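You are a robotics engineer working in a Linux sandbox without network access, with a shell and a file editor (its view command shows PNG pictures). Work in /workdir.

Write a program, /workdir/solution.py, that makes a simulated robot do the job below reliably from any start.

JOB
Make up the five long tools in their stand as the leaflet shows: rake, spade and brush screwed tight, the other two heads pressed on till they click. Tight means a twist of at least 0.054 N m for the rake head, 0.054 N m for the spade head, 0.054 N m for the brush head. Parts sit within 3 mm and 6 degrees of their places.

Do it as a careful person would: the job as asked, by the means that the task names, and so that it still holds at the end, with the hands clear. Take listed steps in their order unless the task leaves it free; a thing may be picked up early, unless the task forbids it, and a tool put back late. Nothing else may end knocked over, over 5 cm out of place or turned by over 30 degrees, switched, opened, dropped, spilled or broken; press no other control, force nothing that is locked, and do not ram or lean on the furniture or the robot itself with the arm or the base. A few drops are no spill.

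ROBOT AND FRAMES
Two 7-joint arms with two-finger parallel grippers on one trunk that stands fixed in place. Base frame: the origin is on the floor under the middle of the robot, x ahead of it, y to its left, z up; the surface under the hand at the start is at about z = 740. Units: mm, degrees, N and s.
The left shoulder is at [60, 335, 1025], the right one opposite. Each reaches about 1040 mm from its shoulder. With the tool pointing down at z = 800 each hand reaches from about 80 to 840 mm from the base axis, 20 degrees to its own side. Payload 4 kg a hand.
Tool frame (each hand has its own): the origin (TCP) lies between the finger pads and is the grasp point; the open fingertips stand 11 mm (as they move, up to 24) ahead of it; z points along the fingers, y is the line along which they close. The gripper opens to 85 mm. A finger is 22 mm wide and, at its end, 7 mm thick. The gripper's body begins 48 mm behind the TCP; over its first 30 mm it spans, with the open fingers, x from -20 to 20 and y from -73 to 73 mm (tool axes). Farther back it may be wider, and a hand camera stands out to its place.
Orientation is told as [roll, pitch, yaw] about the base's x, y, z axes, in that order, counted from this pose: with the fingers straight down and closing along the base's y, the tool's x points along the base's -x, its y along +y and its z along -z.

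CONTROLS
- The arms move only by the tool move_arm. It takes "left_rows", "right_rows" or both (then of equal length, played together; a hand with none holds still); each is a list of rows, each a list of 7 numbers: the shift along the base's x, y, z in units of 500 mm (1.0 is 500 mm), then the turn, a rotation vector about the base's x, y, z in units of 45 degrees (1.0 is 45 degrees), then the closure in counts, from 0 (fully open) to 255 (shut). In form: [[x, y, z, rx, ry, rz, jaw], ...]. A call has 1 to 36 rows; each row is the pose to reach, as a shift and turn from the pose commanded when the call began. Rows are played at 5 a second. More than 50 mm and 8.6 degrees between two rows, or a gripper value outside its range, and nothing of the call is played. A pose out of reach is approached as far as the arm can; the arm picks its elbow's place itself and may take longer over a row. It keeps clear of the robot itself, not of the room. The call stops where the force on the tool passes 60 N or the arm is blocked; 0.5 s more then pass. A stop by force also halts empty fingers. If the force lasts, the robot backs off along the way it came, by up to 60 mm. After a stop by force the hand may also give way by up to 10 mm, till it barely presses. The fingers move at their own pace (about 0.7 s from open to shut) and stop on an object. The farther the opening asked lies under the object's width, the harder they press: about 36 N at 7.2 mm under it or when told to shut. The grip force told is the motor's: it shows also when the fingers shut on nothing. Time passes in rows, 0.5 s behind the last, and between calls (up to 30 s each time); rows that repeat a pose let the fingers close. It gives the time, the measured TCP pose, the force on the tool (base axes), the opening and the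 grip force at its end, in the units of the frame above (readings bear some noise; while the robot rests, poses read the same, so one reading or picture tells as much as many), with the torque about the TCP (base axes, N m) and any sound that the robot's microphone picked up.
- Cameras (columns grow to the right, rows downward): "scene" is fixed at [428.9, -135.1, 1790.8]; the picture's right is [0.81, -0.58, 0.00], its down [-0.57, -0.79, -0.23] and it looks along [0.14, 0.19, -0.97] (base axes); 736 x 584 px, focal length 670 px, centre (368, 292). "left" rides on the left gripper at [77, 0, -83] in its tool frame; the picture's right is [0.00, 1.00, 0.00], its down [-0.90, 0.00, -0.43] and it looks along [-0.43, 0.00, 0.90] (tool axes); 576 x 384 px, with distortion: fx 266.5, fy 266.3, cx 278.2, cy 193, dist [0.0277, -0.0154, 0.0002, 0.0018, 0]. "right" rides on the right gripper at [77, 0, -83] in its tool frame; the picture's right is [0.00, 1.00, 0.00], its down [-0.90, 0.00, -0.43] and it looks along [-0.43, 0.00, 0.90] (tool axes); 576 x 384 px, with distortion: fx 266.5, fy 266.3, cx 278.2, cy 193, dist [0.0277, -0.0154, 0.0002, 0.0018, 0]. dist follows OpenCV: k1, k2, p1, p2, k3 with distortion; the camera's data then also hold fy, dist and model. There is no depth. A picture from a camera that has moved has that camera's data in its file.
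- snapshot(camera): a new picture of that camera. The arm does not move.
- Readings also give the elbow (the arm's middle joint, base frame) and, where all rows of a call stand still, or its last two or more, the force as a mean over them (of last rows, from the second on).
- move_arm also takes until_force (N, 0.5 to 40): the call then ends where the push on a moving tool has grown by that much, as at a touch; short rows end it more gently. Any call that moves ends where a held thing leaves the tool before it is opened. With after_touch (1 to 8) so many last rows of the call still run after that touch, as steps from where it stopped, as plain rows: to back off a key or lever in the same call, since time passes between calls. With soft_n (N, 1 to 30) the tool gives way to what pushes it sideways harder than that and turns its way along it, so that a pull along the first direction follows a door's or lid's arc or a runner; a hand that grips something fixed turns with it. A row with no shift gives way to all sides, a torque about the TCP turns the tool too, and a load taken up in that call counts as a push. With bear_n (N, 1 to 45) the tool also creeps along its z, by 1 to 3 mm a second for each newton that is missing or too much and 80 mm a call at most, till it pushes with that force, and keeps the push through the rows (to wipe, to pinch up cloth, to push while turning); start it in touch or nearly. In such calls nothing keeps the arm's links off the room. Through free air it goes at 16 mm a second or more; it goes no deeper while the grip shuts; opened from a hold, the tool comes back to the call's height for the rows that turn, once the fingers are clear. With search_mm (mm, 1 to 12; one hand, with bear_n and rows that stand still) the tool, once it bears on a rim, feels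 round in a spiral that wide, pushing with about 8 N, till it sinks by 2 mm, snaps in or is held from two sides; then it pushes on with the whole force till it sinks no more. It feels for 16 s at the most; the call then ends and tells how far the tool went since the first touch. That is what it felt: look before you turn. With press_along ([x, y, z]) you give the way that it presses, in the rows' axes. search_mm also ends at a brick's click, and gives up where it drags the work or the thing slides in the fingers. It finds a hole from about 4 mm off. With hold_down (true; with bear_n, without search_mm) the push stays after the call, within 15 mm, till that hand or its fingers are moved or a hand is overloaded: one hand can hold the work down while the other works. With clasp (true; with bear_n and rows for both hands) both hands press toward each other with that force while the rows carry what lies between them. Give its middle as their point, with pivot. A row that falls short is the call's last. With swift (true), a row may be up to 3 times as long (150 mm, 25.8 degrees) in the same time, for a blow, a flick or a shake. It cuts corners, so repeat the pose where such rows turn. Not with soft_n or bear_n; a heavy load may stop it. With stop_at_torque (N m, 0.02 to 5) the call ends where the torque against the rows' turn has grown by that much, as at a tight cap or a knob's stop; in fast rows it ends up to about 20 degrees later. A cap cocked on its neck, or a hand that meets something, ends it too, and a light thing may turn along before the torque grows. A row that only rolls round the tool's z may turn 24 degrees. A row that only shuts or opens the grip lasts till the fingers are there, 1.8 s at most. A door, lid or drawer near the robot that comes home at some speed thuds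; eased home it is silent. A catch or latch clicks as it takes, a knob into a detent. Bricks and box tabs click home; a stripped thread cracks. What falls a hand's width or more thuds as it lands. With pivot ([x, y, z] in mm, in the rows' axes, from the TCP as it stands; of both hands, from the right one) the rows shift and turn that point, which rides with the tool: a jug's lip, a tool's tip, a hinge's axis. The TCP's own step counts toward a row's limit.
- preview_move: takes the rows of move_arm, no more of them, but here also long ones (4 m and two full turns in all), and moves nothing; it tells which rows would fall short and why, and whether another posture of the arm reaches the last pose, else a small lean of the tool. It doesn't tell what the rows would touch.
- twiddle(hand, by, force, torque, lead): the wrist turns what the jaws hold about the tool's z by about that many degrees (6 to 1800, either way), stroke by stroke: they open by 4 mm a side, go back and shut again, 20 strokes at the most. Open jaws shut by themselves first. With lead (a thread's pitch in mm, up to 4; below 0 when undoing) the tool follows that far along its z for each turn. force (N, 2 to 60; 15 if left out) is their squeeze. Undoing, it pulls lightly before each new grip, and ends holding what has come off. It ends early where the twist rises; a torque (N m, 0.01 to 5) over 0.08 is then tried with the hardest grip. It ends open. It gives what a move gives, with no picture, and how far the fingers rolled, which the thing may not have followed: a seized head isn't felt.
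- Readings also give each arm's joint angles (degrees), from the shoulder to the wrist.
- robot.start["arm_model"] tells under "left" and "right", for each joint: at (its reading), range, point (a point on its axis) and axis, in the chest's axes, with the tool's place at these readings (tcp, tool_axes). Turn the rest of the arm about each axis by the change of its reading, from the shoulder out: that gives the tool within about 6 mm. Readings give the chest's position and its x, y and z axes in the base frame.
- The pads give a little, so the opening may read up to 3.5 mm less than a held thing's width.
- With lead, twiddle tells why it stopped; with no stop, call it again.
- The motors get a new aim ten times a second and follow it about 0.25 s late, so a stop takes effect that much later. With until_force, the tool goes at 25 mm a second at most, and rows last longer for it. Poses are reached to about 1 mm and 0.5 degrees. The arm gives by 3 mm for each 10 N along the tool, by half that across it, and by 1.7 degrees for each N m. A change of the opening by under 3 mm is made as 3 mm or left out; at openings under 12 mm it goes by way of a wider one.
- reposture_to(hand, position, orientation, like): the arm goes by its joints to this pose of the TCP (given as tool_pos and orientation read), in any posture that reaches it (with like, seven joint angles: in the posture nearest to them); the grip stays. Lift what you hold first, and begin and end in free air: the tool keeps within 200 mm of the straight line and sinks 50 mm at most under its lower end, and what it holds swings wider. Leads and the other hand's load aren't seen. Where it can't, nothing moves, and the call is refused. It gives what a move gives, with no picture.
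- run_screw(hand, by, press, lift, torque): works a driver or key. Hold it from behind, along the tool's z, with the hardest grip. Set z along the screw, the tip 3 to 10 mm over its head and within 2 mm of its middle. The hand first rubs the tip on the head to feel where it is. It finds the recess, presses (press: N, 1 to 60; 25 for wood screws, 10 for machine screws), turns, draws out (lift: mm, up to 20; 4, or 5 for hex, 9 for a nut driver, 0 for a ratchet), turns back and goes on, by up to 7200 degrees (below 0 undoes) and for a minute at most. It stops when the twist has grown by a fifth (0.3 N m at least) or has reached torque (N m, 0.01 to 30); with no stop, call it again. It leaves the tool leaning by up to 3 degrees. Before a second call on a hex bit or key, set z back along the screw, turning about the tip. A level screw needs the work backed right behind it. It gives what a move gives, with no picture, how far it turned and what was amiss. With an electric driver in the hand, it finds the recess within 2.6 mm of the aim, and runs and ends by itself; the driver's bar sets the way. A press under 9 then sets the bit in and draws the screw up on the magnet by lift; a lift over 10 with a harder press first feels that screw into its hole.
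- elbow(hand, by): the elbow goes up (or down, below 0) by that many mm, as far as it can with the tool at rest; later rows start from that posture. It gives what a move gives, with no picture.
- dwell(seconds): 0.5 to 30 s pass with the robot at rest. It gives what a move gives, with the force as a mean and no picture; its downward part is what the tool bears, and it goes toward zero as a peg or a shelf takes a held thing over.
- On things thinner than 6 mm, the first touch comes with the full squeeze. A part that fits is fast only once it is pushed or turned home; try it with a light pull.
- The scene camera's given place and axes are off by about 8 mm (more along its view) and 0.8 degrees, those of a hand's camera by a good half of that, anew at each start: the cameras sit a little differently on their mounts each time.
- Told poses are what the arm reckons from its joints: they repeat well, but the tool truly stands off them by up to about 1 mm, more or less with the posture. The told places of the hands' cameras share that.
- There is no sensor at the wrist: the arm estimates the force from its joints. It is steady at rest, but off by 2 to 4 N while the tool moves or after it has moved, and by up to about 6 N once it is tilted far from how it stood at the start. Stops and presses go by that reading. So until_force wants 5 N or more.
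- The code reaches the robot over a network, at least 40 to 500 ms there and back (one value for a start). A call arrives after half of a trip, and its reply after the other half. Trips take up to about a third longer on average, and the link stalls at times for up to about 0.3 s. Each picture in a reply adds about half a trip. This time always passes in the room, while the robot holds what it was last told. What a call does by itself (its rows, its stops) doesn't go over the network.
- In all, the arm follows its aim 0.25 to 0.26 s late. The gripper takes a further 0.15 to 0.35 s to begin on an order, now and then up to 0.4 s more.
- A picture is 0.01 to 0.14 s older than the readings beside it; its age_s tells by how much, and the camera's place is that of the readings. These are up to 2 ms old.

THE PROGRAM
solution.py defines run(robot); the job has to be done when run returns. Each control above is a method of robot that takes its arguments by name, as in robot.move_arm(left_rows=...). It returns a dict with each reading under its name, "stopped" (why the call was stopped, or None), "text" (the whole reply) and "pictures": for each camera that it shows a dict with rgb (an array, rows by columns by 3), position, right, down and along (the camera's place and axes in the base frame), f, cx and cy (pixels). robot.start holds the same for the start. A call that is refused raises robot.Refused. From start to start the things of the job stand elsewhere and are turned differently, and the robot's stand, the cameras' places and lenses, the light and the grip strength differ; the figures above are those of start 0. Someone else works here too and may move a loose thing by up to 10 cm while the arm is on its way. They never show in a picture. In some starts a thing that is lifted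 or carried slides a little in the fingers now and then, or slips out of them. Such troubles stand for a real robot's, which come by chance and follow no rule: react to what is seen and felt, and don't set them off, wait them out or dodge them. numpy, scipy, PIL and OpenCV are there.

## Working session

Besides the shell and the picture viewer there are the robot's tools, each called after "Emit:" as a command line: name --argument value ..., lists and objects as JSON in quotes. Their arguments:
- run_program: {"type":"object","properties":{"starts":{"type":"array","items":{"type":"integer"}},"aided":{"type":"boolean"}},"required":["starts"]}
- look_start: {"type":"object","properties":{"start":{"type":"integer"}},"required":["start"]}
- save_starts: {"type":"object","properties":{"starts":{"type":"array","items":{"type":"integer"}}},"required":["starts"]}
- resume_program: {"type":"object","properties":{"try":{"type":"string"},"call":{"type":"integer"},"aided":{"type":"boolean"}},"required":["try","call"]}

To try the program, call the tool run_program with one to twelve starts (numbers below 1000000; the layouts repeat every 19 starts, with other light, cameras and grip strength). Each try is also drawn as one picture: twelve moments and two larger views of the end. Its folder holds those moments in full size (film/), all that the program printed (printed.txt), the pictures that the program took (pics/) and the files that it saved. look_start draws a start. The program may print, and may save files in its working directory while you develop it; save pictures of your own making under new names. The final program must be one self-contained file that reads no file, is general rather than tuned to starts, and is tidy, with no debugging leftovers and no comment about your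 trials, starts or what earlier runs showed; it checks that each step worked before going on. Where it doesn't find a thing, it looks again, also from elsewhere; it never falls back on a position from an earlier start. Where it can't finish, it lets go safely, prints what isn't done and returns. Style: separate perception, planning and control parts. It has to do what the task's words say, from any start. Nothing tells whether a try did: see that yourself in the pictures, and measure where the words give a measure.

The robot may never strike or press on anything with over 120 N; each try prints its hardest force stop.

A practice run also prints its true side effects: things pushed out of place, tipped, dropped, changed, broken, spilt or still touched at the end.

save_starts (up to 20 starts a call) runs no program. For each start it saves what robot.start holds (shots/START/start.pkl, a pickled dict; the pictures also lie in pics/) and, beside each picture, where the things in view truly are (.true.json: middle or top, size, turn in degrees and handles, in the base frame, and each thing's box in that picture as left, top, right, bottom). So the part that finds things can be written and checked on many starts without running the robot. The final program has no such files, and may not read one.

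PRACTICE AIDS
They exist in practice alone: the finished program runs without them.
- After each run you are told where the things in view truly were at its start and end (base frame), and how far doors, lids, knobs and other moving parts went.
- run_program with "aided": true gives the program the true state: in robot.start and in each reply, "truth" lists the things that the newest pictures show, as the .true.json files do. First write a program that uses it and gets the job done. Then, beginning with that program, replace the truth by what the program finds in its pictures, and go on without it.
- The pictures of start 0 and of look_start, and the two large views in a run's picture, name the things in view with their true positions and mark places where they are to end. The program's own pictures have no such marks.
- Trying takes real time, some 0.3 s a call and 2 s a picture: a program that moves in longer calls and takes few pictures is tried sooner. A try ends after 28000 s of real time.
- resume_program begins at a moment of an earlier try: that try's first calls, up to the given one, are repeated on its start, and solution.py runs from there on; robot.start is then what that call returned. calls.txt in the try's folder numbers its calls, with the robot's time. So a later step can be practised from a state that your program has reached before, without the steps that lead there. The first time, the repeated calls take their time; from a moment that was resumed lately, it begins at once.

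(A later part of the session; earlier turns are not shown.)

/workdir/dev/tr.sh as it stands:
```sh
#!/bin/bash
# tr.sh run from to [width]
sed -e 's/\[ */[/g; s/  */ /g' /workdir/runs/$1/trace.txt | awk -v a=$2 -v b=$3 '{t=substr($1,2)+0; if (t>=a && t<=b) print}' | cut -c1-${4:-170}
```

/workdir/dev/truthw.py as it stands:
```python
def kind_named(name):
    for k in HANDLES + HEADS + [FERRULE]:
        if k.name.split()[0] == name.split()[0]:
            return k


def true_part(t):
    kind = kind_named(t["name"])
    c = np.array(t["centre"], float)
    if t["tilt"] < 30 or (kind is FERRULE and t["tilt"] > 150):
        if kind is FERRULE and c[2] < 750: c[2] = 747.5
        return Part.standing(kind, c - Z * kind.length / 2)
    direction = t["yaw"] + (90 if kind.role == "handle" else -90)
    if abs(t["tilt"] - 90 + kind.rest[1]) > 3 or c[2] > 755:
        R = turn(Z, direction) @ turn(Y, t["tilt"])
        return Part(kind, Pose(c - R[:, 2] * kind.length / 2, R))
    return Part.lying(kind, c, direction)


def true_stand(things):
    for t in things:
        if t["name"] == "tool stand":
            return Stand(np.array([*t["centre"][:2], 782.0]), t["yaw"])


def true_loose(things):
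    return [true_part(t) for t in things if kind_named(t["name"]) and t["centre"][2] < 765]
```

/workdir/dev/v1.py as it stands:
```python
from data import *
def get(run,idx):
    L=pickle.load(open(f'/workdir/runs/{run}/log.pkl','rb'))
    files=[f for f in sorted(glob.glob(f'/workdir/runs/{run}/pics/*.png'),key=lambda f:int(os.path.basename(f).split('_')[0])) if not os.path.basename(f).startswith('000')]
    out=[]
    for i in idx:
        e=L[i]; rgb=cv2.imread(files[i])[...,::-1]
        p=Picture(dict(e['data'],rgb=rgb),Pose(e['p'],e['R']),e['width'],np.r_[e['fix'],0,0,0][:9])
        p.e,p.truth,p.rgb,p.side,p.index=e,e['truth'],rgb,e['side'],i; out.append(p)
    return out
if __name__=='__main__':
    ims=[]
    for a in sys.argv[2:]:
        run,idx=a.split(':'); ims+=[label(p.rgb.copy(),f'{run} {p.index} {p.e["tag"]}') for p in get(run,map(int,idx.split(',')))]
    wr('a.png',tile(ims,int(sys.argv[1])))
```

```bash
cd /workdir; cat src/c1_hand.py; cat src/b_things.py
```

```text
# ======================================================================================================
# Control: one arm
# ======================================================================================================

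class Mishap(Exception):
    """A step did not work out; it may be worth another go."""


class NoWay(Mishap):
    """An arm found no way, and has not moved into anything."""


class GivenUp(Exception):
    """There were too many mishaps."""


def jaw_for(opening):
    return float(np.interp(opening, [0.0, 18.5, 38.5, 85.0], [255.0, 200.0, 140.0, 0.0]))


class Hand:
    """One arm: its orders and its latest readings."""

    def __init__(self, robot, side):
        self.robot, self.side = robot, side
        self.chain = Chain(robot.start["arm_model"][side], np.array(robot.start["chest position"]))
        self.jaw, self.opening, self.load, self.fix, self.clicks = 0.0, 85.0, None, np.zeros(9), 0
        self._read(robot.start)
        self.aim = self.pose

    def _read(self, reply):
        side = self.side
        self.pose = Pose(reply[f"{side}_tool_pos"] + self.fix[6:], from_rpy(reply[f"{side}_orientation"]))
        self.q = np.array(reply[f"{side}_joint angles"], float)
        self.width = reply[f"{side}_gripper_width"]
        self.force, self.torque = (np.array(reply[f"{side}_{name}"], float) for name in ("wrist_force", "torque"))
        self.clicks += any(sound in str(reply.get("heard")) for sound in ("snap", "click"))
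        return reply

    def correct(self, fix):
        """Takes on a correction of the camera and of the arm's told place; see Picture."""
        self.pose, self.aim, self.fix = *(pose.shifted(fix[6:] - self.fix[6:]) for pose in (self.pose, self.aim)), fix

    def _play(self, rows, goal, **options):
        reply = self._read(self.robot.move_arm(**{f"{self.side}_rows": rows}, **options))
        strayed = np.linalg.norm(self.pose.p - goal.p) > 3.0
        self.aim = self.pose if reply["stopped"] or strayed else goal
        return reply

    def line(self, goal, step=25.0, turn_step=8.0, **options):
        """Moves straight to a pose; tells whether the call was stopped on the way."""
        shift, twist = self.aim.way_to(goal)
        count = int(np.clip(np.ceil(max(np.linalg.norm(shift) / step, np.linalg.norm(twist) / turn_step)), 1, 36))
        rows = [[*(shift * k / count / 500), *(twist * k / count / 45), self.jaw] for k in range(1, count + 1)]
        return bool(self._play(rows, goal, **options)["stopped"])

    def go(self, goal, **options):
        """Moves straight to a pose that has to be reached."""
        for _ in range(2):
            if self.line(goal, **options):
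                break
            if self.aim is goal:
                return
        raise Mishap(f"the {self.side} hand did not get where it should")

    def follow(self, *legs):
        """Goes through legs in one call. Each is an opening, which is set first, and the poses that come after."""
        rows, pose = [], self.aim
        for opening, poses in legs:
            self.opening, jaw, self.jaw = opening, self.jaw, jaw_for(opening)
            for pose in [pose] * (jaw != self.jaw) + poses + poses[-1:]:
                shift, twist = self.aim.way_to(pose)
                rows.append([*(shift / 500), *(twist / 45), self.jaw])
        if self._play(rows, pose)["stopped"] or np.linalg.norm(self.pose.p - pose.p) > 5.0:
            raise Mishap(f"the {self.side} hand did not get where it should")

    def trim(self, goal):
        """Takes out what is left of the way to a pose, by the readings."""
        for _ in range(3):
            shift, twist = self.pose.way_to(goal)
            if np.linalg.norm(shift) < 0.7 and np.linalg.norm(twist) < 0.7:
                return
            self.go(Pose(self.aim.p + shift, goal.R @ self.pose.R.T @ self.aim.R))

    def sink(self, depth, force, step=3.0):
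        """Goes down till it meets that force; tells whether it did."""
        return self.line(self.aim.shifted(-depth * Z), step=step, until_force=force)

    def open(self, opening):
        self.opening, self.load = opening, None
        self._set_jaw(jaw_for(opening))

    def shut(self):
        self._set_jaw(jaw_for(0.0))
        self.opening = self.width

    def _set_jaw(self, jaw):
        if jaw != self.jaw:
            self.jaw = jaw
            self._play([[0.0] * 6 + [jaw]], self.aim)

    @property
    def empty(self):
        return self.load is None or self.width < 2.0

    def holds(self, width):
        return 0.73 * width < self.width < width + 2.5

    def twist_about(self, axis):
        """The torque that the hand reads about an upright axis through a point, in N m."""
        self._read(self.robot.dwell(seconds=0.5))
        return self.torque[2] + np.cross(self.pose.p - axis, self.force)[2] / 1000

    def swing(self, q):
        """Goes by the joints to a posture; tells whether the robot agreed to."""
        self.aim = Pose(*self.chain.forward(q)[:2])
        try:
            reply = self.robot.reposture_to(hand=self.side, position=(self.aim.p - self.fix[6:]).tolist(),
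                                            orientation=to_rpy(self.aim.R).tolist(), like=q.tolist())
        except self.robot.Refused:
            self.aim = self.pose
            return False
        if self._read(reply)["stopped"] or np.linalg.norm(self.pose.p - self.aim.p) > 5.0:
            self.aim = self.pose
            raise Mishap(f"the {self.side} arm was stopped on its way")
        return True

    def picture(self):
        self._read(self.robot.dwell(seconds=0.5))
        data = self.robot.snapshot(camera=self.side)["pictures"][self.side]
        return Picture(data, self.pose.shifted(-self.fix[6:]), self.width, self.fix)


# ======================================================================================================
# The kit, and what is known of the workplace
# ======================================================================================================

COLOURS = ("red", "yellow", "green", "blue", "white")
SLOTS = range(5)
TABLE = 740.0
STAND_HALF, STAND_HEIGHT = np.array([147.0, 40.0]), 42.0
HOLE_PITCH, HOLE_ROW, HOLE_SIDE, HOLE_DEPTH, DOT_ROW, DOT_RADIUS = 55.0, 8.0, 16.7, 32.0, -20.0, 8.0
GRIP_LENGTH, SHAFT_END, SHAFT_RADIUS, STUD_RADIUS = 80.0, 150.0, 4.0, 2.5
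SOCKET_LENGTH, SOCKET_RADIUS = 14.0, 6.75
LEAFLET_HALF, LEAFLET_LENGTH, LEAFLET_SLOPE = 210.0, 345.0, 51.0


@dataclass(frozen=True)
class Kind:
    """A sort of part. Lengths along it count from its base: the butt of a handle, the mouth of a head."""
    name: str
    role: str
    slot: int
    length: float
    width: float        # across the fingers, where it is gripped
    hold: float         # how far along it the fingers may reach
    bulk: tuple         # the greatest half width and half thickness
    rest: tuple         # height of the base and slope of the axis as it lies on the table
    screwed: bool = False


HANDLES = [Kind(f"{colour} handle", "handle", slot, 160.0, 16.0, 77.0, (8.0, 8.0), (8.0, 0.0))
           for slot, colour in enumerate(COLOURS)]
FERRULE = Kind("ferrule", "ferrule", -1, 15.0, 16.0, 19.0, (8.0, 8.0), (8.0, 0.0))
RAKE = Kind("rake", "head", 0, 44.0, 13.5, 15.5, (14.0, 6.75), (9.3, -11.0), screwed=True)
SPADE = Kind("spade", "head", 1, 52.0, 13.5, 15.5, (12.0, 6.75), (8.9, -9.0), screwed=True)
BRUSH = Kind("brush", "head", 2, 40.0, 13.5, 15.5, (7.5, 7.5), (6.75, 1.0), screwed=True)
TAMPER = Kind("tamper", "head", 3, 42.0, 13.5, 15.5, (13.5, 13.5), (7.9, 7.5))
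WIPER = Kind("wiper", "head", 4, 46.0, 13.5, 15.5, (14.0, 8.0), (8.0, 0.0))
HEADS = [RAKE, SPADE, BRUSH, TAMPER, WIPER]
# The leaflet's panels, as lists of (kind of part, its slot in the stand).
LEAFLET = [list(zip(HANDLES, SLOTS)), [(FERRULE, slot) for slot in SLOTS],
           [(head, head.slot) for head in HEADS[:3]], [(head, head.slot) for head in HEADS[3:]]]


@dataclass(frozen=True, eq=False)
class Part:
    """A part and its frame: the origin is its base, z its axis, y the way in which it is widest."""
    kind: Kind
    pose: Pose

    @staticmethod
    def lying(kind, middle, direction):
        height, slope = kind.rest
        R = turn(Z, direction) @ turn(Y, 90.0 - slope)
        base = np.array([*middle[:2], 0.0]) - R[:, 2] * kind.length / 2
        return Part(kind, Pose(np.array([*base[:2], TABLE + height]), R))

    @staticmethod
    def standing(kind, base, facing=0.0):
        return Part(kind, Pose(np.asarray(base, float), turn(Z, facing)))

    @property
    def axis(self):
        return self.pose.R[:, 2]

    @property
    def slope(self):
        return np.degrees(np.arcsin(np.clip(self.axis[2], -1.0, 1.0)))

    @property
    def steep(self):
        """Whether it is a short part that stands on one of its ends."""
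        return abs(self.slope) > 45.0 and self.kind.role != "handle"

    @property
    def raised(self):
        """Whether it leans, is on its head or edge, or lies on something, as it may after a fall."""
        return self.middle[2] > TABLE + 15.0 or self.on_edge

    @property
    def on_edge(self):
        return self.kind is WIPER and abs(self.pose.R[2, 1]) > 0.7

    @property
    def middle(self):
        return self.at(self.kind.length / 2)

    def at(self, length):
        return self.pose.p + length * self.axis

    def rolled(self, deg):
        return Part(self.kind, Pose(self.pose.p, self.pose.R @ turn(Z, deg)))

    def held_by(self, tool):
        """The same part, told in the tool's frame."""
        return Part(self.kind, Pose(tool.local(self.pose.p), tool.R.T @ self.pose.R))

    def carried_to(self, tool):
        """A part told in the tool's frame, now in the base frame."""
        return Part(self.kind, Pose(tool.world(self.pose.p), tool.R @ self.pose.R))


@dataclass(frozen=True, eq=False)
class Stand:
    """The middle of the stand's top, and the bearing from its red end to its white end."""
    top: np.ndarray
    yaw: float

    @property
    def pose(self):
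        return Pose(self.top, turn(Z, self.yaw))

    @property
    def inward(self):
        """The bearing, square to the row of holes, that leads away from the robot."""
        return wrap(2 * (self.yaw + 90.0)) / 2

    def is_under(self, points, margin=0.0):
        return (np.abs(self.pose.local(points)[..., :2]) < STAND_HALF + margin).all(axis=-1)

    def hole(self, slot):
        return self.pose.world([(slot - 2) * HOLE_PITCH, HOLE_ROW, 0.0])

    def dot(self, slot):
        return self.pose.world([(slot - 2) * HOLE_PITCH, DOT_ROW, 0.6])

    def seated(self, kind, slot):
        """A part as it sits when it is home."""
        height = {"handle": 0.0, "ferrule": GRIP_LENGTH, "head": SHAFT_END}[kind.role] - HOLE_DEPTH
        return Part.standing(kind, self.hole(slot) + height * Z, self.inward)


@dataclass
class World:
    """What is known of the workplace. The first values are cautious limits that hold until it has been seen."""
    front: float = 300.0        # x of the table's edge
    wall: float = 470.0         # y of the wall on the left
    border: float = -450.0      # y where the neighbour's mat begins
    leaflet: tuple = (np.array([760.0, 0.0]), 0.0, 600.0)   # middle of its foot, bearing of its lean, half width
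    stand: Stand = None
    loose: list = field(default_factory=list)
    fitted: set = field(default_factory=set)                # (role, slot)
    missed: list = field(default_factory=list)              # (kind, side, lean) of each grasp that came to nothing

    def without(self, part):
        return replace(self, loose=[other for other in self.loose if other is not part])

    def in_stand(self):
        kinds = {"handle": HANDLES, "ferrule": [FERRULE] * 5, "head": HEADS}
        return [self.stand.seated(kinds[role][slot], slot) for role, slot in sorted(self.fitted)]
```

```bash
cd /workdir/dev; grep -n "Setback" ../runs/030_start{43,85,33}/printed.txt; ./tr.sh 030_start85 1425 1500 200; echo; ./tr.sh 030_start33 1475 1530 200
```

```text
../runs/030_start43/printed.txt:1:992 Setback: the rake did not get tight.
../runs/030_start85/printed.txt:1:413 Setback: the fingers did not get the ferrule as they should.
../runs/030_start85/printed.txt:2:1478 Setback: the wiper is not on its stud.
../runs/030_start33/printed.txt:1:1517 Setback: the wiper is not on its stud.
[1430s c728 p81] refit_loose q 0.63 moved [-0.5 -0.4 0. ] err [-0.1 0.8 0. ] tilt 90
[1437s c733 p81] fit wiper 4 
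[1438s c735 p82] refit_held q 0.58 moved [1.3 -0.9 0.7] 0.0deg w 14.0 err [-0.4 0.8 -0.9] tilt 90
[1453s c742 p83] refit_held q 0.58 moved [-0.6 0.2 -0.4] 0.0deg w 14.0 err [1.1 -0.2 -0.2] tilt 28
[1453s c742 p83] refit_stand err [-0.3 -0.2] z 781.5 yaw -0.1
[1460s c746 p83] heard snap
[1460s c746 p83] sink -> touch of 28.0 at 13.0 N: tcp [629.62083448 -154.11175328 904.8372553 ] f [-1.3 1.1 -0.4] w 14.0 base z 902.2
[1464s c748 p83] press 
[1470s c752 p84] refit_stand none
[1472s c754 p85] refit_stand none
[1478s c758 p86] refit_stand none
[1478s c758 p86] PRINT Setback: the wiper is not on its stud.
[1478s c758 p86] take_stock cpu 27

[1478s c739 p73] refit_loose q 0.62 moved [0.8 0.9 0. ] err [0.6 0.2 0. ] tilt 90
[1485s c745 p73] fit wiper 4 
[1486s c747 p74] refit_held q 0.61 moved [0.6 0.4 0.3] 0.0deg w 14.0 err [0.1 0.2 0.9] tilt 90
[1494s c751 p75] refit_held q 0.60 moved [-1.9 0.3 -1. ] 0.0deg w 14.0 err [-0.4 -0. 0.3] tilt 27
[1494s c751 p75] refit_stand err [-0.2 -0.2] z 781.3 yaw 0.4
[1501s c755 p75] sink -> touch of 28.0 at 13.0 N: tcp [636.87713405 -48.49218223 908.31718917] f [2.9 -0.8 1. ] w 14.0 base z 903.6
[1503s c757 p75] press 
[1509s c761 p76] refit_stand err [-0.3 -0.5] z 781.3 yaw 0.3
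[1509s c761 p76] refit_seated q 0.10 h 1.3 true err [40.5 11.3 132.3] tilt 90 yaw -11
[1511s c764 p77] refit_stand err [-0.4 -0.5] z 781.4 yaw 0.3
[1511s c764 p77] refit_seated q 0.10 h 1.3 true err [40.4 11.3 132.4] tilt 90 yaw -11
[1517s c768 p78] refit_stand err [-0.3 -0.3] z 781.7 yaw 0.4
[1517s c768 p78] refit_seated q 0.13 h -10.6 true err [40.6 11.5 132.7] tilt 90 yaw -11
[1517s c768 p78] PRINT Setback: the wiper is not on its stud.
[1517s c768 p78] take_stock cpu 20
```

```bash
cd /workdir; cat src/s4_parts.py
```

```text
# ======================================================================================================
# Perception: parts on the table, in the hand and in the stand
# ======================================================================================================

FAINT, FAIR, CLEAR = 0.3, 0.35, 0.5  # qualities of a fit: under the first it is none, over the last it is beyond doubt


def motion(about, shifts, turns):
    """A batch of rigid motions, as a function of points; the turns are rotation vectors in degrees."""
    R = Rotation.from_rotvec(turns, degrees=True).as_matrix()
    return lambda points: (points - about) @ R.transpose(0, 2, 1) + (about + shifts)[:, None]


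def fit_part(views, part, about, freedoms, spans, bodies=None, caution=0.0):
    """Moves a part till its outline suits the views, which are (picture, the mat's tone) pairs. Each of the
    freedoms is a shift and a turn about a point, worth about 1 mm. With caution, it moves no farther than the
    views give cause for. Gives (quality from 0 to 1, part)."""
    freedoms, bodies = np.array(freedoms, float), bodies or bodies_at(part)
    size = min(picture.pixel_size(part.middle) for picture, _ in views)
    spacing = max(2.0 * size, np.ptp(np.concatenate([corners for _, corners in bodies]), axis=0).max() / 50)
    outlines = [Outline.of(bodies, picture.eye.p, spacing) for picture, _ in views]

    def moves(offsets):
        return motion(about, *np.hsplit(offsets @ freedoms, 2))

    def quality(offsets):
        good, weight = map(np.hstack, zip(*(o.match(*view, moves(offsets)) for o, view in zip(outlines, views))))
        return (good * weight).sum(axis=1) / np.maximum(weight.sum(axis=1), 0.5 * outlines[0].weights.sum())

    best = search(lambda offsets: quality(offsets) - caution * np.linalg.norm(offsets, axis=1),
                  spans, [np.clip(2.0 * size, 1.0, 1.5)] * len(spans), 0.2)
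    score, nudges = float(quality(best[None])[0]), np.eye(len(spans) + 1, len(spans), -1)
    for _ in range(6):
        gaps, weight = map(np.hstack, zip(*(o.gaps(view[0], moves(best + nudges)) for o, view in zip(outlines, views))))
        slopes, weight = gaps[1:] - gaps[0], weight / (1 + np.square(gaps[0] / 0.6)) / (weight.sum() + 1e-6)
        stiffness = (slopes * weight) @ slopes.T + (caution / 5 + 1e-3) * np.eye(len(spans))
        best = best - np.linalg.solve(stiffness, (slopes * weight) @ gaps[0] + caution / 5 * best).clip(-1.5, 1.5)
    shift, twist = np.split(best @ freedoms, 2)
    pose = part.pose.turned(Rotation.from_rotvec(twist, degrees=True).as_matrix(), about).shifted(shift)
    return score, Part(part.kind, pose)


def slide(direction):
    return [*direction, 0.0, 0.0, 0.0]


def swivel(axis, radius):
    return [0.0, 0.0, 0.0, *np.degrees(axis / radius)]


def table_views(pictures, world, raised=False):
    """The pictures less what the tools hide and, unless a raised part is sought, the stand; each with the mat's tone."""
    hiding = tool_corners(world) + ([] if raised else [stand_corners(world.stand)])
    return [(picture.behind(hiding, 3.0), picture.grey(world.stand)) for picture in pictures]


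def best_views(views, part):
    def merit(view):
        seen = view[0].sample(np.concatenate(corners_of([part]))[None])[1].mean()
        return seen ** 3 / np.linalg.norm(view[0].eye.p - part.middle) ** 2

    views = sorted(views, key=merit, reverse=True)[:3]
    return [view for view in views if merit(view) >= (0.1 if part.raised else 0.35) * merit(views[0])]


def fit_loose(views, part, span):
    """Fits a loose part, which keeps its height and slope."""
    views, along = best_views(views, part), heading(bearing(part.axis))
    if part.kind is FERRULE and part.steep:
        return fit_part(views, part, part.middle, [slide(X), slide(Y)], [span, span])
    freedoms = [slide(along), slide(np.cross(Z, along)), swivel(Z, part.kind.length / 2)]
    quality, part = fit_part(views, part, part.middle, freedoms, [span + part.kind.length / 40, span, 3.0])
    return quality * trust(part), part


def trust(part):
    """A lying ferrule's plain outline suits much else, too."""
    return 0.8 if part.kind is FERRULE and not part.steep else 1.0


def fit_fallen(views, part):
    """Fits a part that may rest in any way."""
    (x, y, z), kind = part.pose.R.T, part.kind
    freedoms = [slide(z), slide(y), slide(x), swivel(x, kind.length / 2), swivel(y, kind.length / 2), swivel(z, kind.bulk[0])]
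    for _ in range(2):
        quality, part = fit_part(best_views(views, part), part, part.middle, freedoms, [1.0, 1.0, 1.0, 1.0, 1.0, 0.0],
                                 caution=0.002)
    return quality, part


def usual_shapes(kind):
    """The ways in which a part rests on the bare table, each over the origin and pointing along x."""
    return [Part.lying(kind, np.zeros(2), 0.0)] + [Part.standing(kind, TABLE * Z)] * (kind is FERRULE)


def fallen_shapes(kind):
    """The other ways in which it may have come to rest: on the stand, leaning on something, or on its head."""
    shapes = [Part(kind, shape.pose.shifted(STAND_HEIGHT * Z)) for shape in usual_shapes(kind)]
    if kind.role == "handle":
        shapes += [Part(kind, Pose((TABLE + 7.5) * Z, turn(Y, 90.0 - slope))) for slope in (12.0, 25.0, 38.0)]
    elif kind in (BRUSH, TAMPER, WIPER):
        shapes += [Part(kind, Pose((TABLE + kind.length) * Z, turn(Y, 180.0)))]
    if kind is WIPER:
        shapes += [Part(kind, Pose((TABLE + kind.bulk[0]) * Z, turn(Y, 90.0))).rolled(90.0)]
    return shapes


def candidates(views, world, shapes, count):
    """Likely places for each of some shapes, whose gripped ends lie at about one height."""
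    materials = sorted({material for shape in shapes for material, _ in bodies_of(shape.kind)})
    greys, level = dict(views), np.mean([corners_of([shape])[0][:, 2].mean() for shape in shapes])

    def maps_of(picture, tones):
        edges = [edginess(shifted(tones, i, j) - shifted(tones, -i, -j)) for i, j in ((1, 0), (1, 1), (0, 1), (-1, 1))]
        colours = [likeness(tones - greys[picture], MATERIALS[material]) for material in materials]
        return edges + colours + [np.full(edges[0].shape, value, np.float32) for value in picture.eye.p]

    maps, highest, known = blend(list(greys), level, maps_of)
    maps[4:-3] = (maps[4:-3] + highest[4:-3]) / 2   # glare can take the colour out of a part in any one picture
    foot, lean, half = world.leaflet
    places = grid(XS, YS, level)
    sheet = Pose(np.array([*foot, 0.0]), turn(Z, lean)).local(places)
    within = (places[..., :2] > [world.front - 15.0, world.border - 130.0]) & (places[..., :2] < [REACH, world.wall - 5.0])
    allowed = known & within.all(axis=-1) & ((sheet[..., 0] < -4.0) | (np.abs(sheet[..., 1]) > half))
    if level > world.stand.top[2] + 3.0:
        allowed &= world.stand.is_under(places, 25.0)
    busy = cv2.blur(maps[:4].mean(axis=0), (13, 13)) * allowed
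    for shape in shapes:
        material, corners = bodies_at(shape)[0]
        anchor = np.array([*corners.mean(axis=0)[:2], level])
        rank = cv2.blur(maps[4 + materials.index(material)], (5, 5)) * busy
        cells = np.argpartition(-rank.ravel(), 3000)[:3000]
        cells = cells[rank.ravel()[cells] > 0.0]
        spots = places.reshape(-1, 3)[cells]
        rays = spots - maps[-3:].reshape(3, -1).T[cells]
        slants = (rays[:, None, :2] / rays[:, None, 2:]).astype(np.float32)
        outline = Outline.of(bodies_at(shape), [0.0, 0.0, 1e4], max(3.0, shape.kind.length / 25))
        layers = [4 + [MATERIALS[m] for m in materials].index(tuple(map(tuple, r))) for r in outline.ranges]
        directions = np.arange(0.0, 360.0, 4.0 if shape.kind.role == "handle" else 12.0)
        directions = directions[:1] if shape.steep and shape.kind is not WIPER else directions

        def looked_up(layer, points, direction):
            points = ((points - anchor) @ turn(Z, direction).T / CELL).astype(np.float32)
            i, j = np.moveaxis(np.rint(points[:, :2] - (slants * points[:, 2:] if shape.raised else 0.0)).astype(int), -1, 0)
            return maps.take(cells[:, None] + (np.array(layer) * len(XS) + i) * len(YS) + j, mode="clip")

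        scores = []
        for direction in directions:
            bins = np.round([(bearing(n) + direction) / 45.0 for n in outline.outward]).astype(int) % 4
            colours = looked_up(layers, outline.inner, direction)
            scores.append((looked_up(bins, outline.points, direction) * (0.3 + 0.7 * colours)).mean(axis=1))
        best = np.max(scores, axis=0)
        for _ in range(count(shape.kind) if len(cells) else 0):
            k = np.argmax(best)
            spin_by = turn(Z, directions[np.argmax(scores, axis=0)[k]])
            yield Part(shape.kind, shape.pose.turned(spin_by, anchor).shifted(spots[k] - anchor))
            best[np.linalg.norm(spots - spots[k], axis=1) < 14.0] = -1.0


def share_out(fits, wanted):
    """One of the (quality, part) fits for each wanted kind, as far as they go, and no two on the same spot."""
    sites = []      # each holds the fits that are rivals for one spot, the best first
    for quality, part in sorted(fits, key=lambda fit: fit[0], reverse=True):
        if quality > FAINT:
            site = next((site for site in sites if gap_between(part, site[0][1]) < 9.0), None)
            sites.append([(quality, part)]) if site is None else site.append((quality, part))
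    table = [[next((fit for fit in site if fit[1].kind is kind), (0.0, None)) for site in sites] for kind in wanted]
    merits = np.reshape([[fit[0] ** 2 for fit in row] for row in table], (len(wanted), len(sites)))
    chosen = linear_sum_assignment(merits, maximize=True)
    return [table[i][j] for i, j in zip(*chosen) if table[i][j][1] is not None]


def find_parts(pictures, world, wanted, fallen):
    """(quality, part) for those of the wanted kinds, one entry for each part, that show. With `fallen`, those
    that are not clearly seen on the bare table are also sought where and how a fall may have left them."""
    if not wanted or not pictures:
        return []
    views, kinds = table_views(pictures, world), list(dict.fromkeys(wanted))
    shapes = [shape for kind in kinds for shape in usual_shapes(kind)]
    parts = candidates(views, world, shapes, lambda kind: {"handle": 2, "ferrule": 14, "head": 5}[kind.role])
    fits = [fit for fit in (fit_loose(views, part, 3.0) for part in parts) if fit[1].middle[0] > world.front - 8.0]
    sure = [part for quality, part in share_out(fits, wanted) if quality > CLEAR]
    for kind in kinds if fallen else ():
        if sum(part.kind is kind for part in sure) < wanted.count(kind):
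            fits += find_fallen([picture.behind(corners_of(sure), 1.0) for picture in pictures], world, kind)
    return share_out(fits, wanted)


def find_fallen(pictures, world, kind):
    """(quality, part) for the likeliest places of a raised part."""
    views = table_views(pictures, world, raised=True)
    fits = [fit_loose(views, part, 3.0) for shape in fallen_shapes(kind) for view in views
            for part in candidates([view], world, [shape], lambda kind: 3 if kind is FERRULE else 2)]
    fits = [fit_fallen(views, part) for _, part in sorted(fits, key=lambda fit: fit[0], reverse=True)[:6]]
    return [(0.9 * quality * trust(part), part) for quality, part in fits]     # with so much freedom, a fit proves less


def gap_between(a, b):
    """The least distance between the axes of two parts."""
    first, second = (np.linspace(part.at(4.0), part.at(part.kind.length - 4.0), 25) for part in (a, b))
    return np.linalg.norm(first[:, None] - second, axis=-1).min()


def refit_loose(picture, world, part):
    """(quality, part) for a loose part, from close by, where a ferrule also shows whether it stands or lies."""
    views = table_views([picture], world, part.raised)
    if not part.raised and not part.steep:
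        part = Part.lying(part.kind, part.middle, bearing(part.axis))
    quality, part = fit_loose(views, part, 7.0)
    if part.kind is FERRULE and not part.raised:
        shapes = [Part.lying(FERRULE, part.middle, direction) for direction in range(0, 180, 30)]
        shapes.append(Part.standing(FERRULE, [*part.middle[:2], TABLE]))
        rival = max((fit_loose(views, shape, 3.0) for shape in shapes), key=lambda fit: fit[0])
        return rival if rival[0] > quality + 0.03 else (quality, part)
    return quality, part


def refit_held(picture, held):
    """(quality, part in the tool's frame) for a held part, which may have slid or swung between the pads.
    In the hand's shade its colours tell nothing, and only a handle is long enough to show how far off it is."""
    part, (x, y, z), views = held.carried_to(picture.tool), picture.tool.R.T, [(picture, None)]
    upward = np.cross(y, unit(part.middle - picture.eye.p))
    quality, seen = fit_part(views, part, part.middle, [slide(y), slide(upward)], [3.0, 9.0], caution=0.005)
    if part.kind.role == "handle":
        part = Part(part.kind, part.pose.shifted((seen.middle - part.middle) @ y * y))
        bodies = bodies_at(part) + [(COLOURS[part.kind.slot], part.pose.world(box(8.0, 8.0, GRIP_LENGTH, GRIP_LENGTH)))]
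        freedoms = [slide(x), slide(z), swivel(y, 70.0), slide(y)]
        quality, seen = fit_part(views, part, part.at(70.0), freedoms, [10.0, 5.0, 6.0, 0.0], bodies, caution=0.01)
    elif part.kind is SPADE:    # its pointed blade lets it lie rolled to one side
        freedoms = [swivel(seen.axis, 12.0), slide(y), slide(upward)]
        quality, seen = fit_part(views, seen, seen.middle, freedoms, [3.0, 1.0, 1.0], caution=0.002)
    return quality, seen.held_by(picture.tool)


def refit_seated(picture, world, kind, slot):
    """(quality, how far above its home) for a part in the stand; a blade may face any way."""
    home = world.stand.seated(kind, slot)
    views, freedoms = [(picture, picture.grey(world.stand))], [slide(Z), slide(home.pose.R[:, 1])]
    fits = [fit_part(views, Part.standing(kind, home.pose.p, world.stand.inward + facing), home.pose.p, freedoms,
                     [9.0, 2.0], caution=0.005) for facing in (range(0, 180, 20) if kind in (RAKE, SPADE) else [0])]
    quality, part = max(fits, key=lambda fit: fit[0])
    return quality, part.pose.p[2] - home.pose.p[2]
```

```bash
cd /workdir/dev; ./tr.sh 030_start85 1478 1600 200 | head -30; echo; ./tr.sh 030_start33 1517 1800 200 | head -40; python v1.py 3 030_start33:73,74,75 030_start85:82,83,85
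```

```text
[1478s c758 p86] refit_stand none
[1478s c758 p86] PRINT Setback: the wiper is not on its stud.
[1478s c758 p86] take_stock cpu 27
[1513s c781 p92] refit_stand err [0.7 0.6] z 781.7 yaw -0.4
[1524s c787 p93] refit_stand err [1.2 0.5] z 781.6 yaw -0.3
[1524s c787 p93] refit_seated q 0.63 h 1.1 true err [1.4 -1.1 -1.4] tilt 3 yaw 0
[1524s c787 p93] find_parts 0/0 
[1524s c787 p93] make_up wiper 4 cpu 28
[1524s c787 p93] press 
[1525s c789 p94] refit_stand err [1.3 0.6] z 781.4 yaw -0.4
[1525s c789 p94] refit_seated q 0.63 h 1.3 true err [1.4 -1.1 -1.6] tilt 3 yaw 0
[1534s c793 p94] sink -> touch of 51.4 at 28.0 N: tcp [590.17916552 -157.28824672 960.20708776] f [0.7 -1.9 1.8] w 0.0
[1539s c795 p94] sink -> touch of 64.4 at 38.0 N: tcp [592.37916552 -156.68824672 960.00708776] f [-0.1 -2.2 3.3] w 0.0
[1546s c801 p95] refit_stand err [1.2 0.9] z 781.2 yaw -0.3
[1546s c801 p95] refit_seated q 0.69 h -0.2 true err [1.4 0.3 -0.8] tilt 0 yaw -1
[1546s c801 p95] finish 
[1557s c805 p95] PRINT All five tools are made up.
[1557s c805 p95] PRINT end, cpu 28, 95 pictures

[1517s c768 p78] refit_stand err [-0.3 -0.3] z 781.7 yaw 0.4
[1517s c768 p78] refit_seated q 0.13 h -10.6 true err [40.6 11.5 132.7] tilt 90 yaw -11
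[1517s c768 p78] PRINT Setback: the wiper is not on its stud.
[1517s c768 p78] take_stock cpu 20
[1553s c791 p84] refit_stand err [-0.5 -0.4] z 782.2 yaw 0.2
[1564s c797 p85] refit_stand err [-0.7 -0.1] z 782.2 yaw 0.3
[1564s c797 p85] refit_seated q 0.10 h -0.1 true err [40.1 11.7 133.2] tilt 90 yaw -11
[1568s c800 p86] refit_stand err [-1. -0.4] z 781.7 yaw 0.3
[1568s c800 p86] refit_seated q 0.16 h -10.6 true err [39.8 11.4 132.7] tilt 90 yaw -11
[1568s c800 p86] find_parts 1/1 wip:0.50
[1587s c808 p88] find_parts 1/1 wip:0.54
[1587s c808 p88] make_up wiper 4 cpu 37
[1587s c808 p88] pick wiper [612. -63. 790.] left [0.0, 52.0, 11.0, 0.0, 5.0, 2.0, 0.0] 
[1602s c812 p89] refit_loose q 0.55 moved [0.5 0.4 0. ] err [-0.6 -0.3 0.2] tilt 90
[1610s c817 p89] put_down 
[1621s c822 p89] make_up wiper 4 cpu 38
[1621s c822 p89] pick wiper [537. 198. 748.] left [0.0, 0.0, 6.0, 0.0, 1.0, 0.0, 0.0] 
[1629s c827 p90] refit_loose q 0.68 moved [0.6 -0.8 0. ] err [-0.4 -1.8 0. ] tilt 90
[1636s c832 p90] fit wiper 4 
[1637s c834 p91] refit_held q 0.67 moved [1.1 1. 0.6] 0.0deg w 14.0 err [0.7 -0.4 -1.2] tilt 89
[1646s c838 p92] refit_held q 0.68 moved [0.3 0. 0.2] 0.0deg w 14.0 err [-0.2 -1.2 -0.3] tilt 28
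[1646s c838 p92] refit_stand err [-0.7 -0.4] z 781.8 yaw 0.4
[1653s c842 p92] sink -> touch of 28.0 at 13.0 N: tcp [635.12286595 -49.60781777 905.00291276] f [-0.8 0.6 1.3] w 14.0 base z 903.0
[1656s c844 p92] press 
[1661s c848 p93] refit_stand err [-0.9 -0.6] z 781.6 yaw 0.4
[1661s c848 p93] refit_seated q 0.70 h 2.5 true err [0.1 0.2 -2.4] tilt 0 yaw 1
[1670s c852 p93] heard snap
[1670s c852 p93] sink -> touch of 51.4 at 28.0 N: tcp [636.92286595 -50.90781777 959.80291276] f [-1.3 1.4 4. ] w 0.0
[1677s c858 p94] refit_stand err [-0.8 -0.5] z 781.8 yaw 0.4
[1677s c858 p94] refit_seated q 0.71 h -0.3 true err [0.1 -0.6 -0.2] tilt 0 yaw 1
[1677s c858 p94] finish 
[1688s c862 p94] PRINT All five tools are made up.
[1688s c862 p94] PRINT end, cpu 39, 94 pictures
```

View /workdir/dev/a.png

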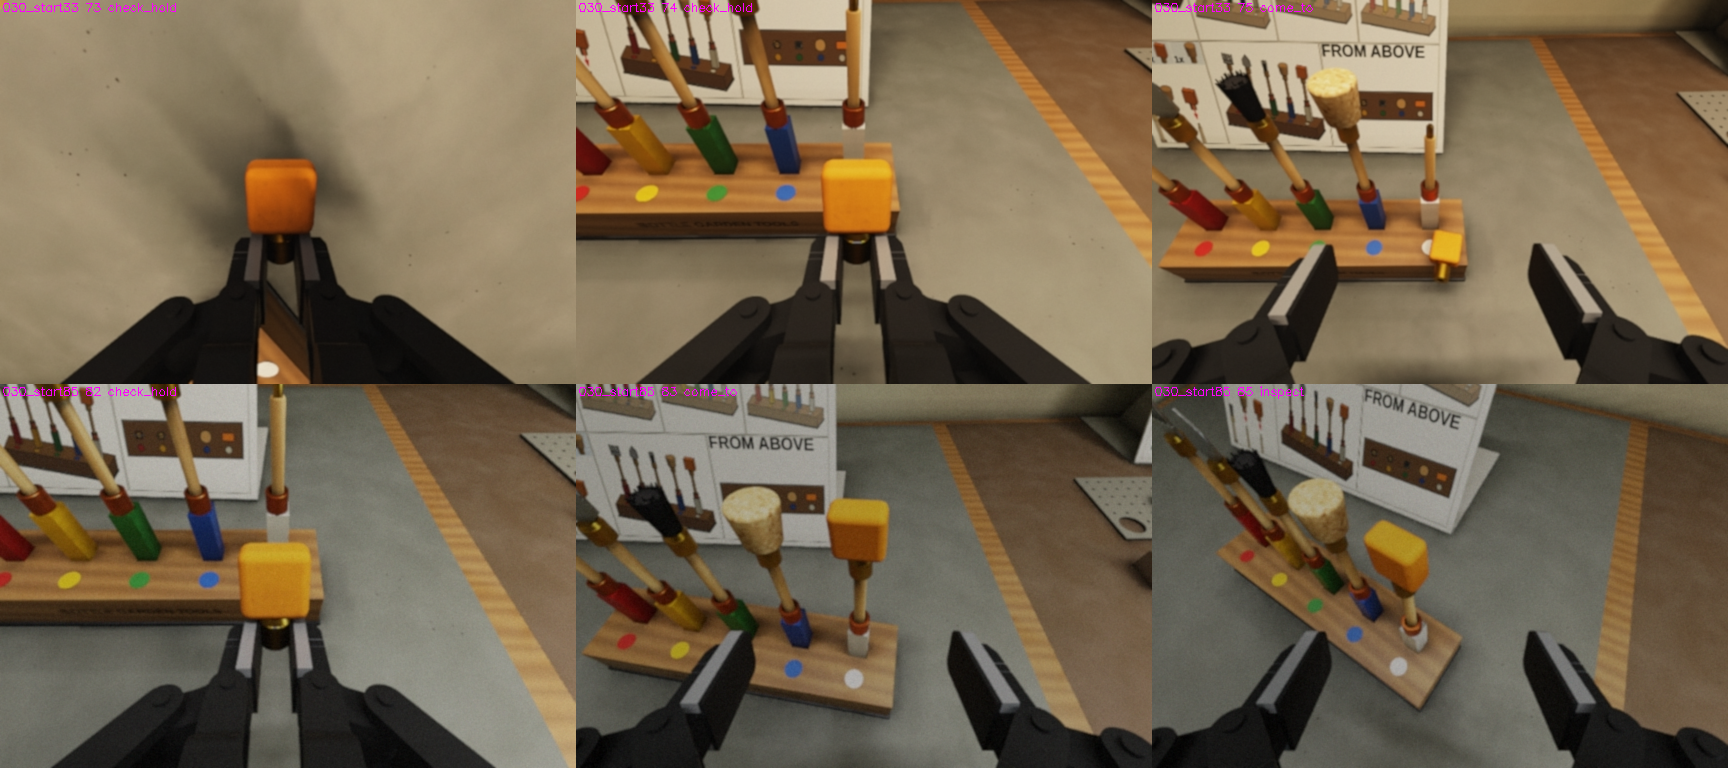

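```bash
cd /workdir/dev; cat data.py | head -70; cat logtail.py 2>/dev/null | head -150; ls
```

```text
from sol import *
import sol, pickle, glob, os, sys, time
exec(open('/workdir/dev/truthw.py').read())
def undump(d):
    return None if d is None else Part([k for k in HANDLES+HEADS+[FERRULE] if k.name==d[0]][0], Pose(d[1], d[2]))
def load(run, tags=None, fix=None):
    L=pickle.load(open(f'{run}/log.pkl','rb'))
    files=[f for f in sorted(glob.glob(f'{run}/pics/*.png'),key=lambda f:int(os.path.basename(f).split('_')[0])) if not os.path.basename(f).startswith('000')]
    out=[]
    for i,(e,f) in enumerate(zip(L,files)):
        if 'data' not in e or (tags and e['tag'] not in tags): continue
        rgb=cv2.imread(f)[...,::-1]
        p=Picture(dict(e['data'],rgb=rgb),Pose(e['p'],e['R']),e['width'],np.r_[e['fix'] if fix is None else fix[e['side']],0,0,0][:9])
        p.e,p.truth,p.rgb,p.side,p.file,p.index=e,e['truth'],rgb,e['side'],f,i
        out.append(p)
    return out
def things(pics): return list({(t['name'],tuple(t['centre'])):t for p in pics for t in p.truth}.values())
def rgb_of(tone): return (np.exp(tone)-16).clip(0,255).astype(np.uint8)
def wr(name,im): cv2.imwrite('/workdir/dev/'+name,np.ascontiguousarray(im[...,::-1]))
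def patch(p,c,yaw,w,h,res):
    a=np.arange(-w/2,w/2,res);b=np.arange(-h/2,h/2,res)
    P=Pose(np.array(c,float),turn(Z,yaw)).world(np.stack(np.broadcast_arrays(a[None,:],-b[:,None],0.0),-1))
    t,ok=p.sample(P);return rgb_of(t),ok
def tile(ims,cols):
    H=max(i.shape[0] for i in ims);W=max(i.shape[1] for i in ims);rows=-(-len(ims)//cols)
    M=np.zeros((rows*H,cols*W,3),np.uint8)
    for k,i in enumerate(ims): M[k//cols*H:k//cols*H+i.shape[0],k%cols*W:k%cols*W+i.shape[1]]=i
    return M
def label(im,text,sc=0.4):
    im=np.ascontiguousarray(im);cv2.putText(im,str(text),(2,11),0,sc,(255,0,255),1);return im
def world_of(p):
    e=p.e
    return World(*e['limits'],stand=None if e['stand'] is None else Stand(*e['stand']),loose=[undump(d) for d in e['loose']],fitted=set(e['fitted']))
def calls(run,a,b,side):
    C=pickle.load(open(f'/workdir/runs/{run}/calls.pkl','rb'))[0]
    for i in range(a-1,b):
        c=C[i]; r=c.get('reply',{})
        if c['name']=='snapshot' or not r: print(i+1,c['name']); continue
        print(i+1,c['name'][:4],r['time_s'],*[r[f'{side}_{k}'] for k in ('tool_pos','gripper_width','wrist_force')],(r['stopped'] or '')[:50],r.get('heard') or '')
import pickle, sys, time, traceback, json
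LOG, CALLS, STATE, SNAPS = [], [], {"t": 0.0}, []
_T0 = time.process_time()
_TRACE = open("trace.txt", "w")
_print = print


def note(*what):
    _print(f"[{STATE['t']:.0f}s c{len(CALLS)} p{len(LOG)}]", *what, file=_TRACE, flush=True)


def print(*what):
    note("PRINT", *what)
    _print(f"{STATE['t']:.0f}", *[str(w)[:300] for w in what])


def dump(part):
    return None if part is None else (part.kind.name, part.pose.p, part.pose.R)


class Spy:
    def __init__(self, robot):
        self.robot, self.start, self.Refused = robot, robot.start, robot.Refused

    def __getattr__(self, name):
        def call(**k):
            try:
                reply = getattr(self.robot, name)(**k)
            except self.Refused as e:
                CALLS.append(dict(name=name, args=k, refused=str(e)))
                note("   refused", name, str(e)[:200])
                raise
            STATE["t"], STATE["reply"] = reply.get("time_s", STATE["t"]), reply
            CALLS.append(dict(name=name, args=k, reply={a: b for a, b in reply.items() if a not in ("pictures", "truth")}))
            if reply.get("heard"): note("   heard", reply["heard"])
            if reply.get("stopped") and "until_force" not in k: note("   STOPPED", name, reply["stopped"])
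            return reply
        return call


_picture0 = Hand.picture


def _picture(self):
    pic = _picture0(self)
    reply = STATE["reply"]
    data = reply["pictures"][self.side]
    pic.truth = reply.get("truth", [])
    names = [f.name for f in traceback.extract_stack()[:-1] if not f.name.startswith("<") and f.name not in ("look", "looks", "g")]
    f, w = sys._getframe(1), STATE["job"].world
    LOG.append(dict(tag=names[-1], side=self.side, data={k: v for k, v in data.items() if k != "rgb"}, p=self.pose.p - self.fix[6:], R=self.pose.R,
                    width=self.width, truth=pic.truth, fix=self.fix, load=dump(self.load), task=STATE.get("task"), call=len(CALLS),
                    part=dump(f.f_locals.get("part")) if isinstance(f.f_locals.get("part"), Part) else None,
                    loose=[dump(p) for p in w.loose], fitted=set(w.fitted),
                    stand=None if w.stand is None else (w.stand.top, w.stand.yaw), limits=(w.front, w.wall, w.border, w.leaflet)))
    return pic


Hand.picture = _picture


def snap():
    job = STATE["job"]; w = job.world
    SNAPS.append(dict(call=len(CALLS), loose=[dump(p) for p in w.loose], fitted=set(w.fitted), stand=(w.stand.top, w.stand.yaw),
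                      limits=(w.front, w.wall, w.border, w.leaflet), done=[(k.name, s) for k, s in job.done], busy=job.busy and job.busy.side,
                      hands={h.side: dict(jaw=h.jaw, opening=h.opening, fix=h.fix) for h in job.hands}))


def traced(cls, name, show=lambda *a: "", after=None):
    f = getattr(cls, name)
    def g(self, *a, **k):
        if name == "make_up": STATE["task"] = (a[0].name, a[1]); snap()
        if show: note(name, show(*a), f"cpu {time.process_time() - _T0:.0f}" if name in ("make_up", "take_stock", "clear_the_way") else "")
        r = f(self, *a, **k)
        if after: note("  ", name, "->", after(self, r, *a))
        return r
    setattr(cls, name, g)


def nearest(part, truth):
    ts = [t for t in truth if t["name"].split()[0] == part.kind.name.split()[0]]
    if not ts: return "no truth"
    t = min(ts, key=lambda t: np.linalg.norm(t["centre"] - part.middle))
    return f"err {(part.middle - t['centre']).round(1)} tilt {t['tilt']}"


def yaw_of(kind, truth):
    ts = {t["name"].split()[0]: t for t in truth}
    return f"yaw {wrap(2 * (ts[kind.name]['yaw'] - ts['tool']['yaw'])) / 2:.0f}" if kind.name in ts and "tool" in ts and kind.role == "head" else ""


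def seen_by(name, show):
    f = globals()[name]
    def g(*a, **k):
        r = f(*a, **k)
        note("    ", name, show(r, *a))
        return r
    globals()[name] = g


def stand_err(stand, truth):
    ts = [t for t in truth if t["name"] == "tool stand"]
    return "none" if stand is None else "" if not ts else f"err {(stand.top[:2] - ts[0]['centre'][:2]).round(1)} z {stand.top[2]:.1f} yaw {wrap(stand.yaw - ts[0]['yaw']):.1f}"


seen_by("refit_loose", lambda r, pic, w, part: f"q {r[0]:.2f} moved {(r[1].middle - part.middle).round(1)} {nearest(r[1], pic.truth)}")
seen_by("refit_held", lambda r, pic, held: f"q {r[0]:.2f} moved {(r[1].pose.p - held.pose.p).round(1)} {np.linalg.norm(held.pose.way_to(r[1].pose)[1]):.1f}deg w {pic.opening} {nearest(r[1].carried_to(pic.tool), pic.truth)}")
seen_by("refit_stand", lambda r, pics, w: stand_err(r, [t for pic in pics for t in pic.truth]))
seen_by("refit_seated", lambda r, pic, w, kind, slot: f"q {r[0]:.2f} h {r[1]:.1f} true {nearest(w.stand.seated(kind, slot), pic.truth)} {yaw_of(kind, pic.truth)}")
seen_by("calibrate", lambda r, pics, stand: "none" if r is None else f"{len(pics)} pics fix {r[0].round(1)} {stand_err(r[1], pics[-1].truth)}")
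seen_by("find_limits", lambda w, *a: f"front {w.front} wall {w.wall} border {w.border} leaflet {w.leaflet[0].round()} {w.leaflet[1:]}")
seen_by("find_parts", lambda r, pics, w, wanted, fallen: f"{len(r)}/{len(wanted)} " + " ".join(
    f"{p.kind.name[:3]}:{q:.2f}" + ("" if min([np.linalg.norm(p.middle - t['centre']) for pic in pics for t in pic.truth if t['name'][:3] == p.kind.name[:3]] or [0]) < 8 else "(WRONG)") for q, p in r))
traced(Job, "make_up", lambda kind, slot: f"{kind.name} {slot}")
traced(Job, "fit", lambda hand, kind, slot: f"{kind.name} {slot}")
traced(Job, "pick", lambda part, hand, grasp, *a: f"{part.kind.name} {part.middle.round()} {hand.side} {np.round(list(vars(grasp.style).values())).tolist()}")
for _name in ("put_down", "screw", "press", "survey", "take_stock", "clear_the_way", "finish"):
    traced(Job, _name)
traced(Hand, "sink", None, lambda h, r, depth, force, *a: f"{'touch' if r else 'free'} of {depth:.1f} at {force} N: tcp {h.pose.p} f {h.force} w {h.width}"
       + ("" if h.load is None else f" base z {h.load.carried_to(h.pose).pose.p[2]:.1f}"))
_swing0 = Hand.swing


def _swing(self, q):
    ok = _swing0(self, q)
    if ok and np.abs(self.q - q).max() > 15: note("   other posture", self.side, self.q.round(), q.round())
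    return ok


Hand.swing = _swing
_init0 = Job.__init__


def _init(self, robot):
    STATE["job"] = self
    _init0(self, robot)


Job.__init__ = _init
_run0 = run


def run(robot):
    try:
        _run0(Spy(robot))
    except Exception:
        _print(traceback.format_exc()[-1500:])
    finally:
        print(f"end, cpu {time.process_time() - _T0:.0f}, {len(LOG)} pictures")
        pickle.dump(LOG, open("log.pkl", "wb"))
a.png
aided.py
arm0.py
b.png
build.py
c.png
cam.py
d0r.npy
d1.py
d2.py
data.py
drops.py
ed.py
exp1.py
g.py
kin.py
lib0.py
lib1.py
logtail.py
m0.png
m0.txt
m1.png
m1.txt
m2.png
m2.txt
m3.png
m4.png
mkworlds.py
mock.py
mont.py
montage.py
moves.py
o0.png
o1.png
o1.txt
o2.txt
ortho.py
res1.py
sol.py
surv.py
surv2.py
t1.py
t10.py
t11.py
t12.py
t13.py
t14.py
t15.py
t16.py
t17.py
t18.py
t19.py
t2.py
t20.py
t21.py
t22.py
t23.py
t24.py
t25.py
t26.py
t27.py
t28.py
t29.py
t3.py
t30.py
t31.py
t32.py
t33.py
t34.py
t35.py
t36.py
t37.py
t38.py
t39.py
t4.py
t40.py
t41.py
t42.py
t43.py
t5.py
t6.py
t7.py
t8.py
t9.py
tab.py
tr.sh
truthw.py
v1.py
worlds.pkl
```

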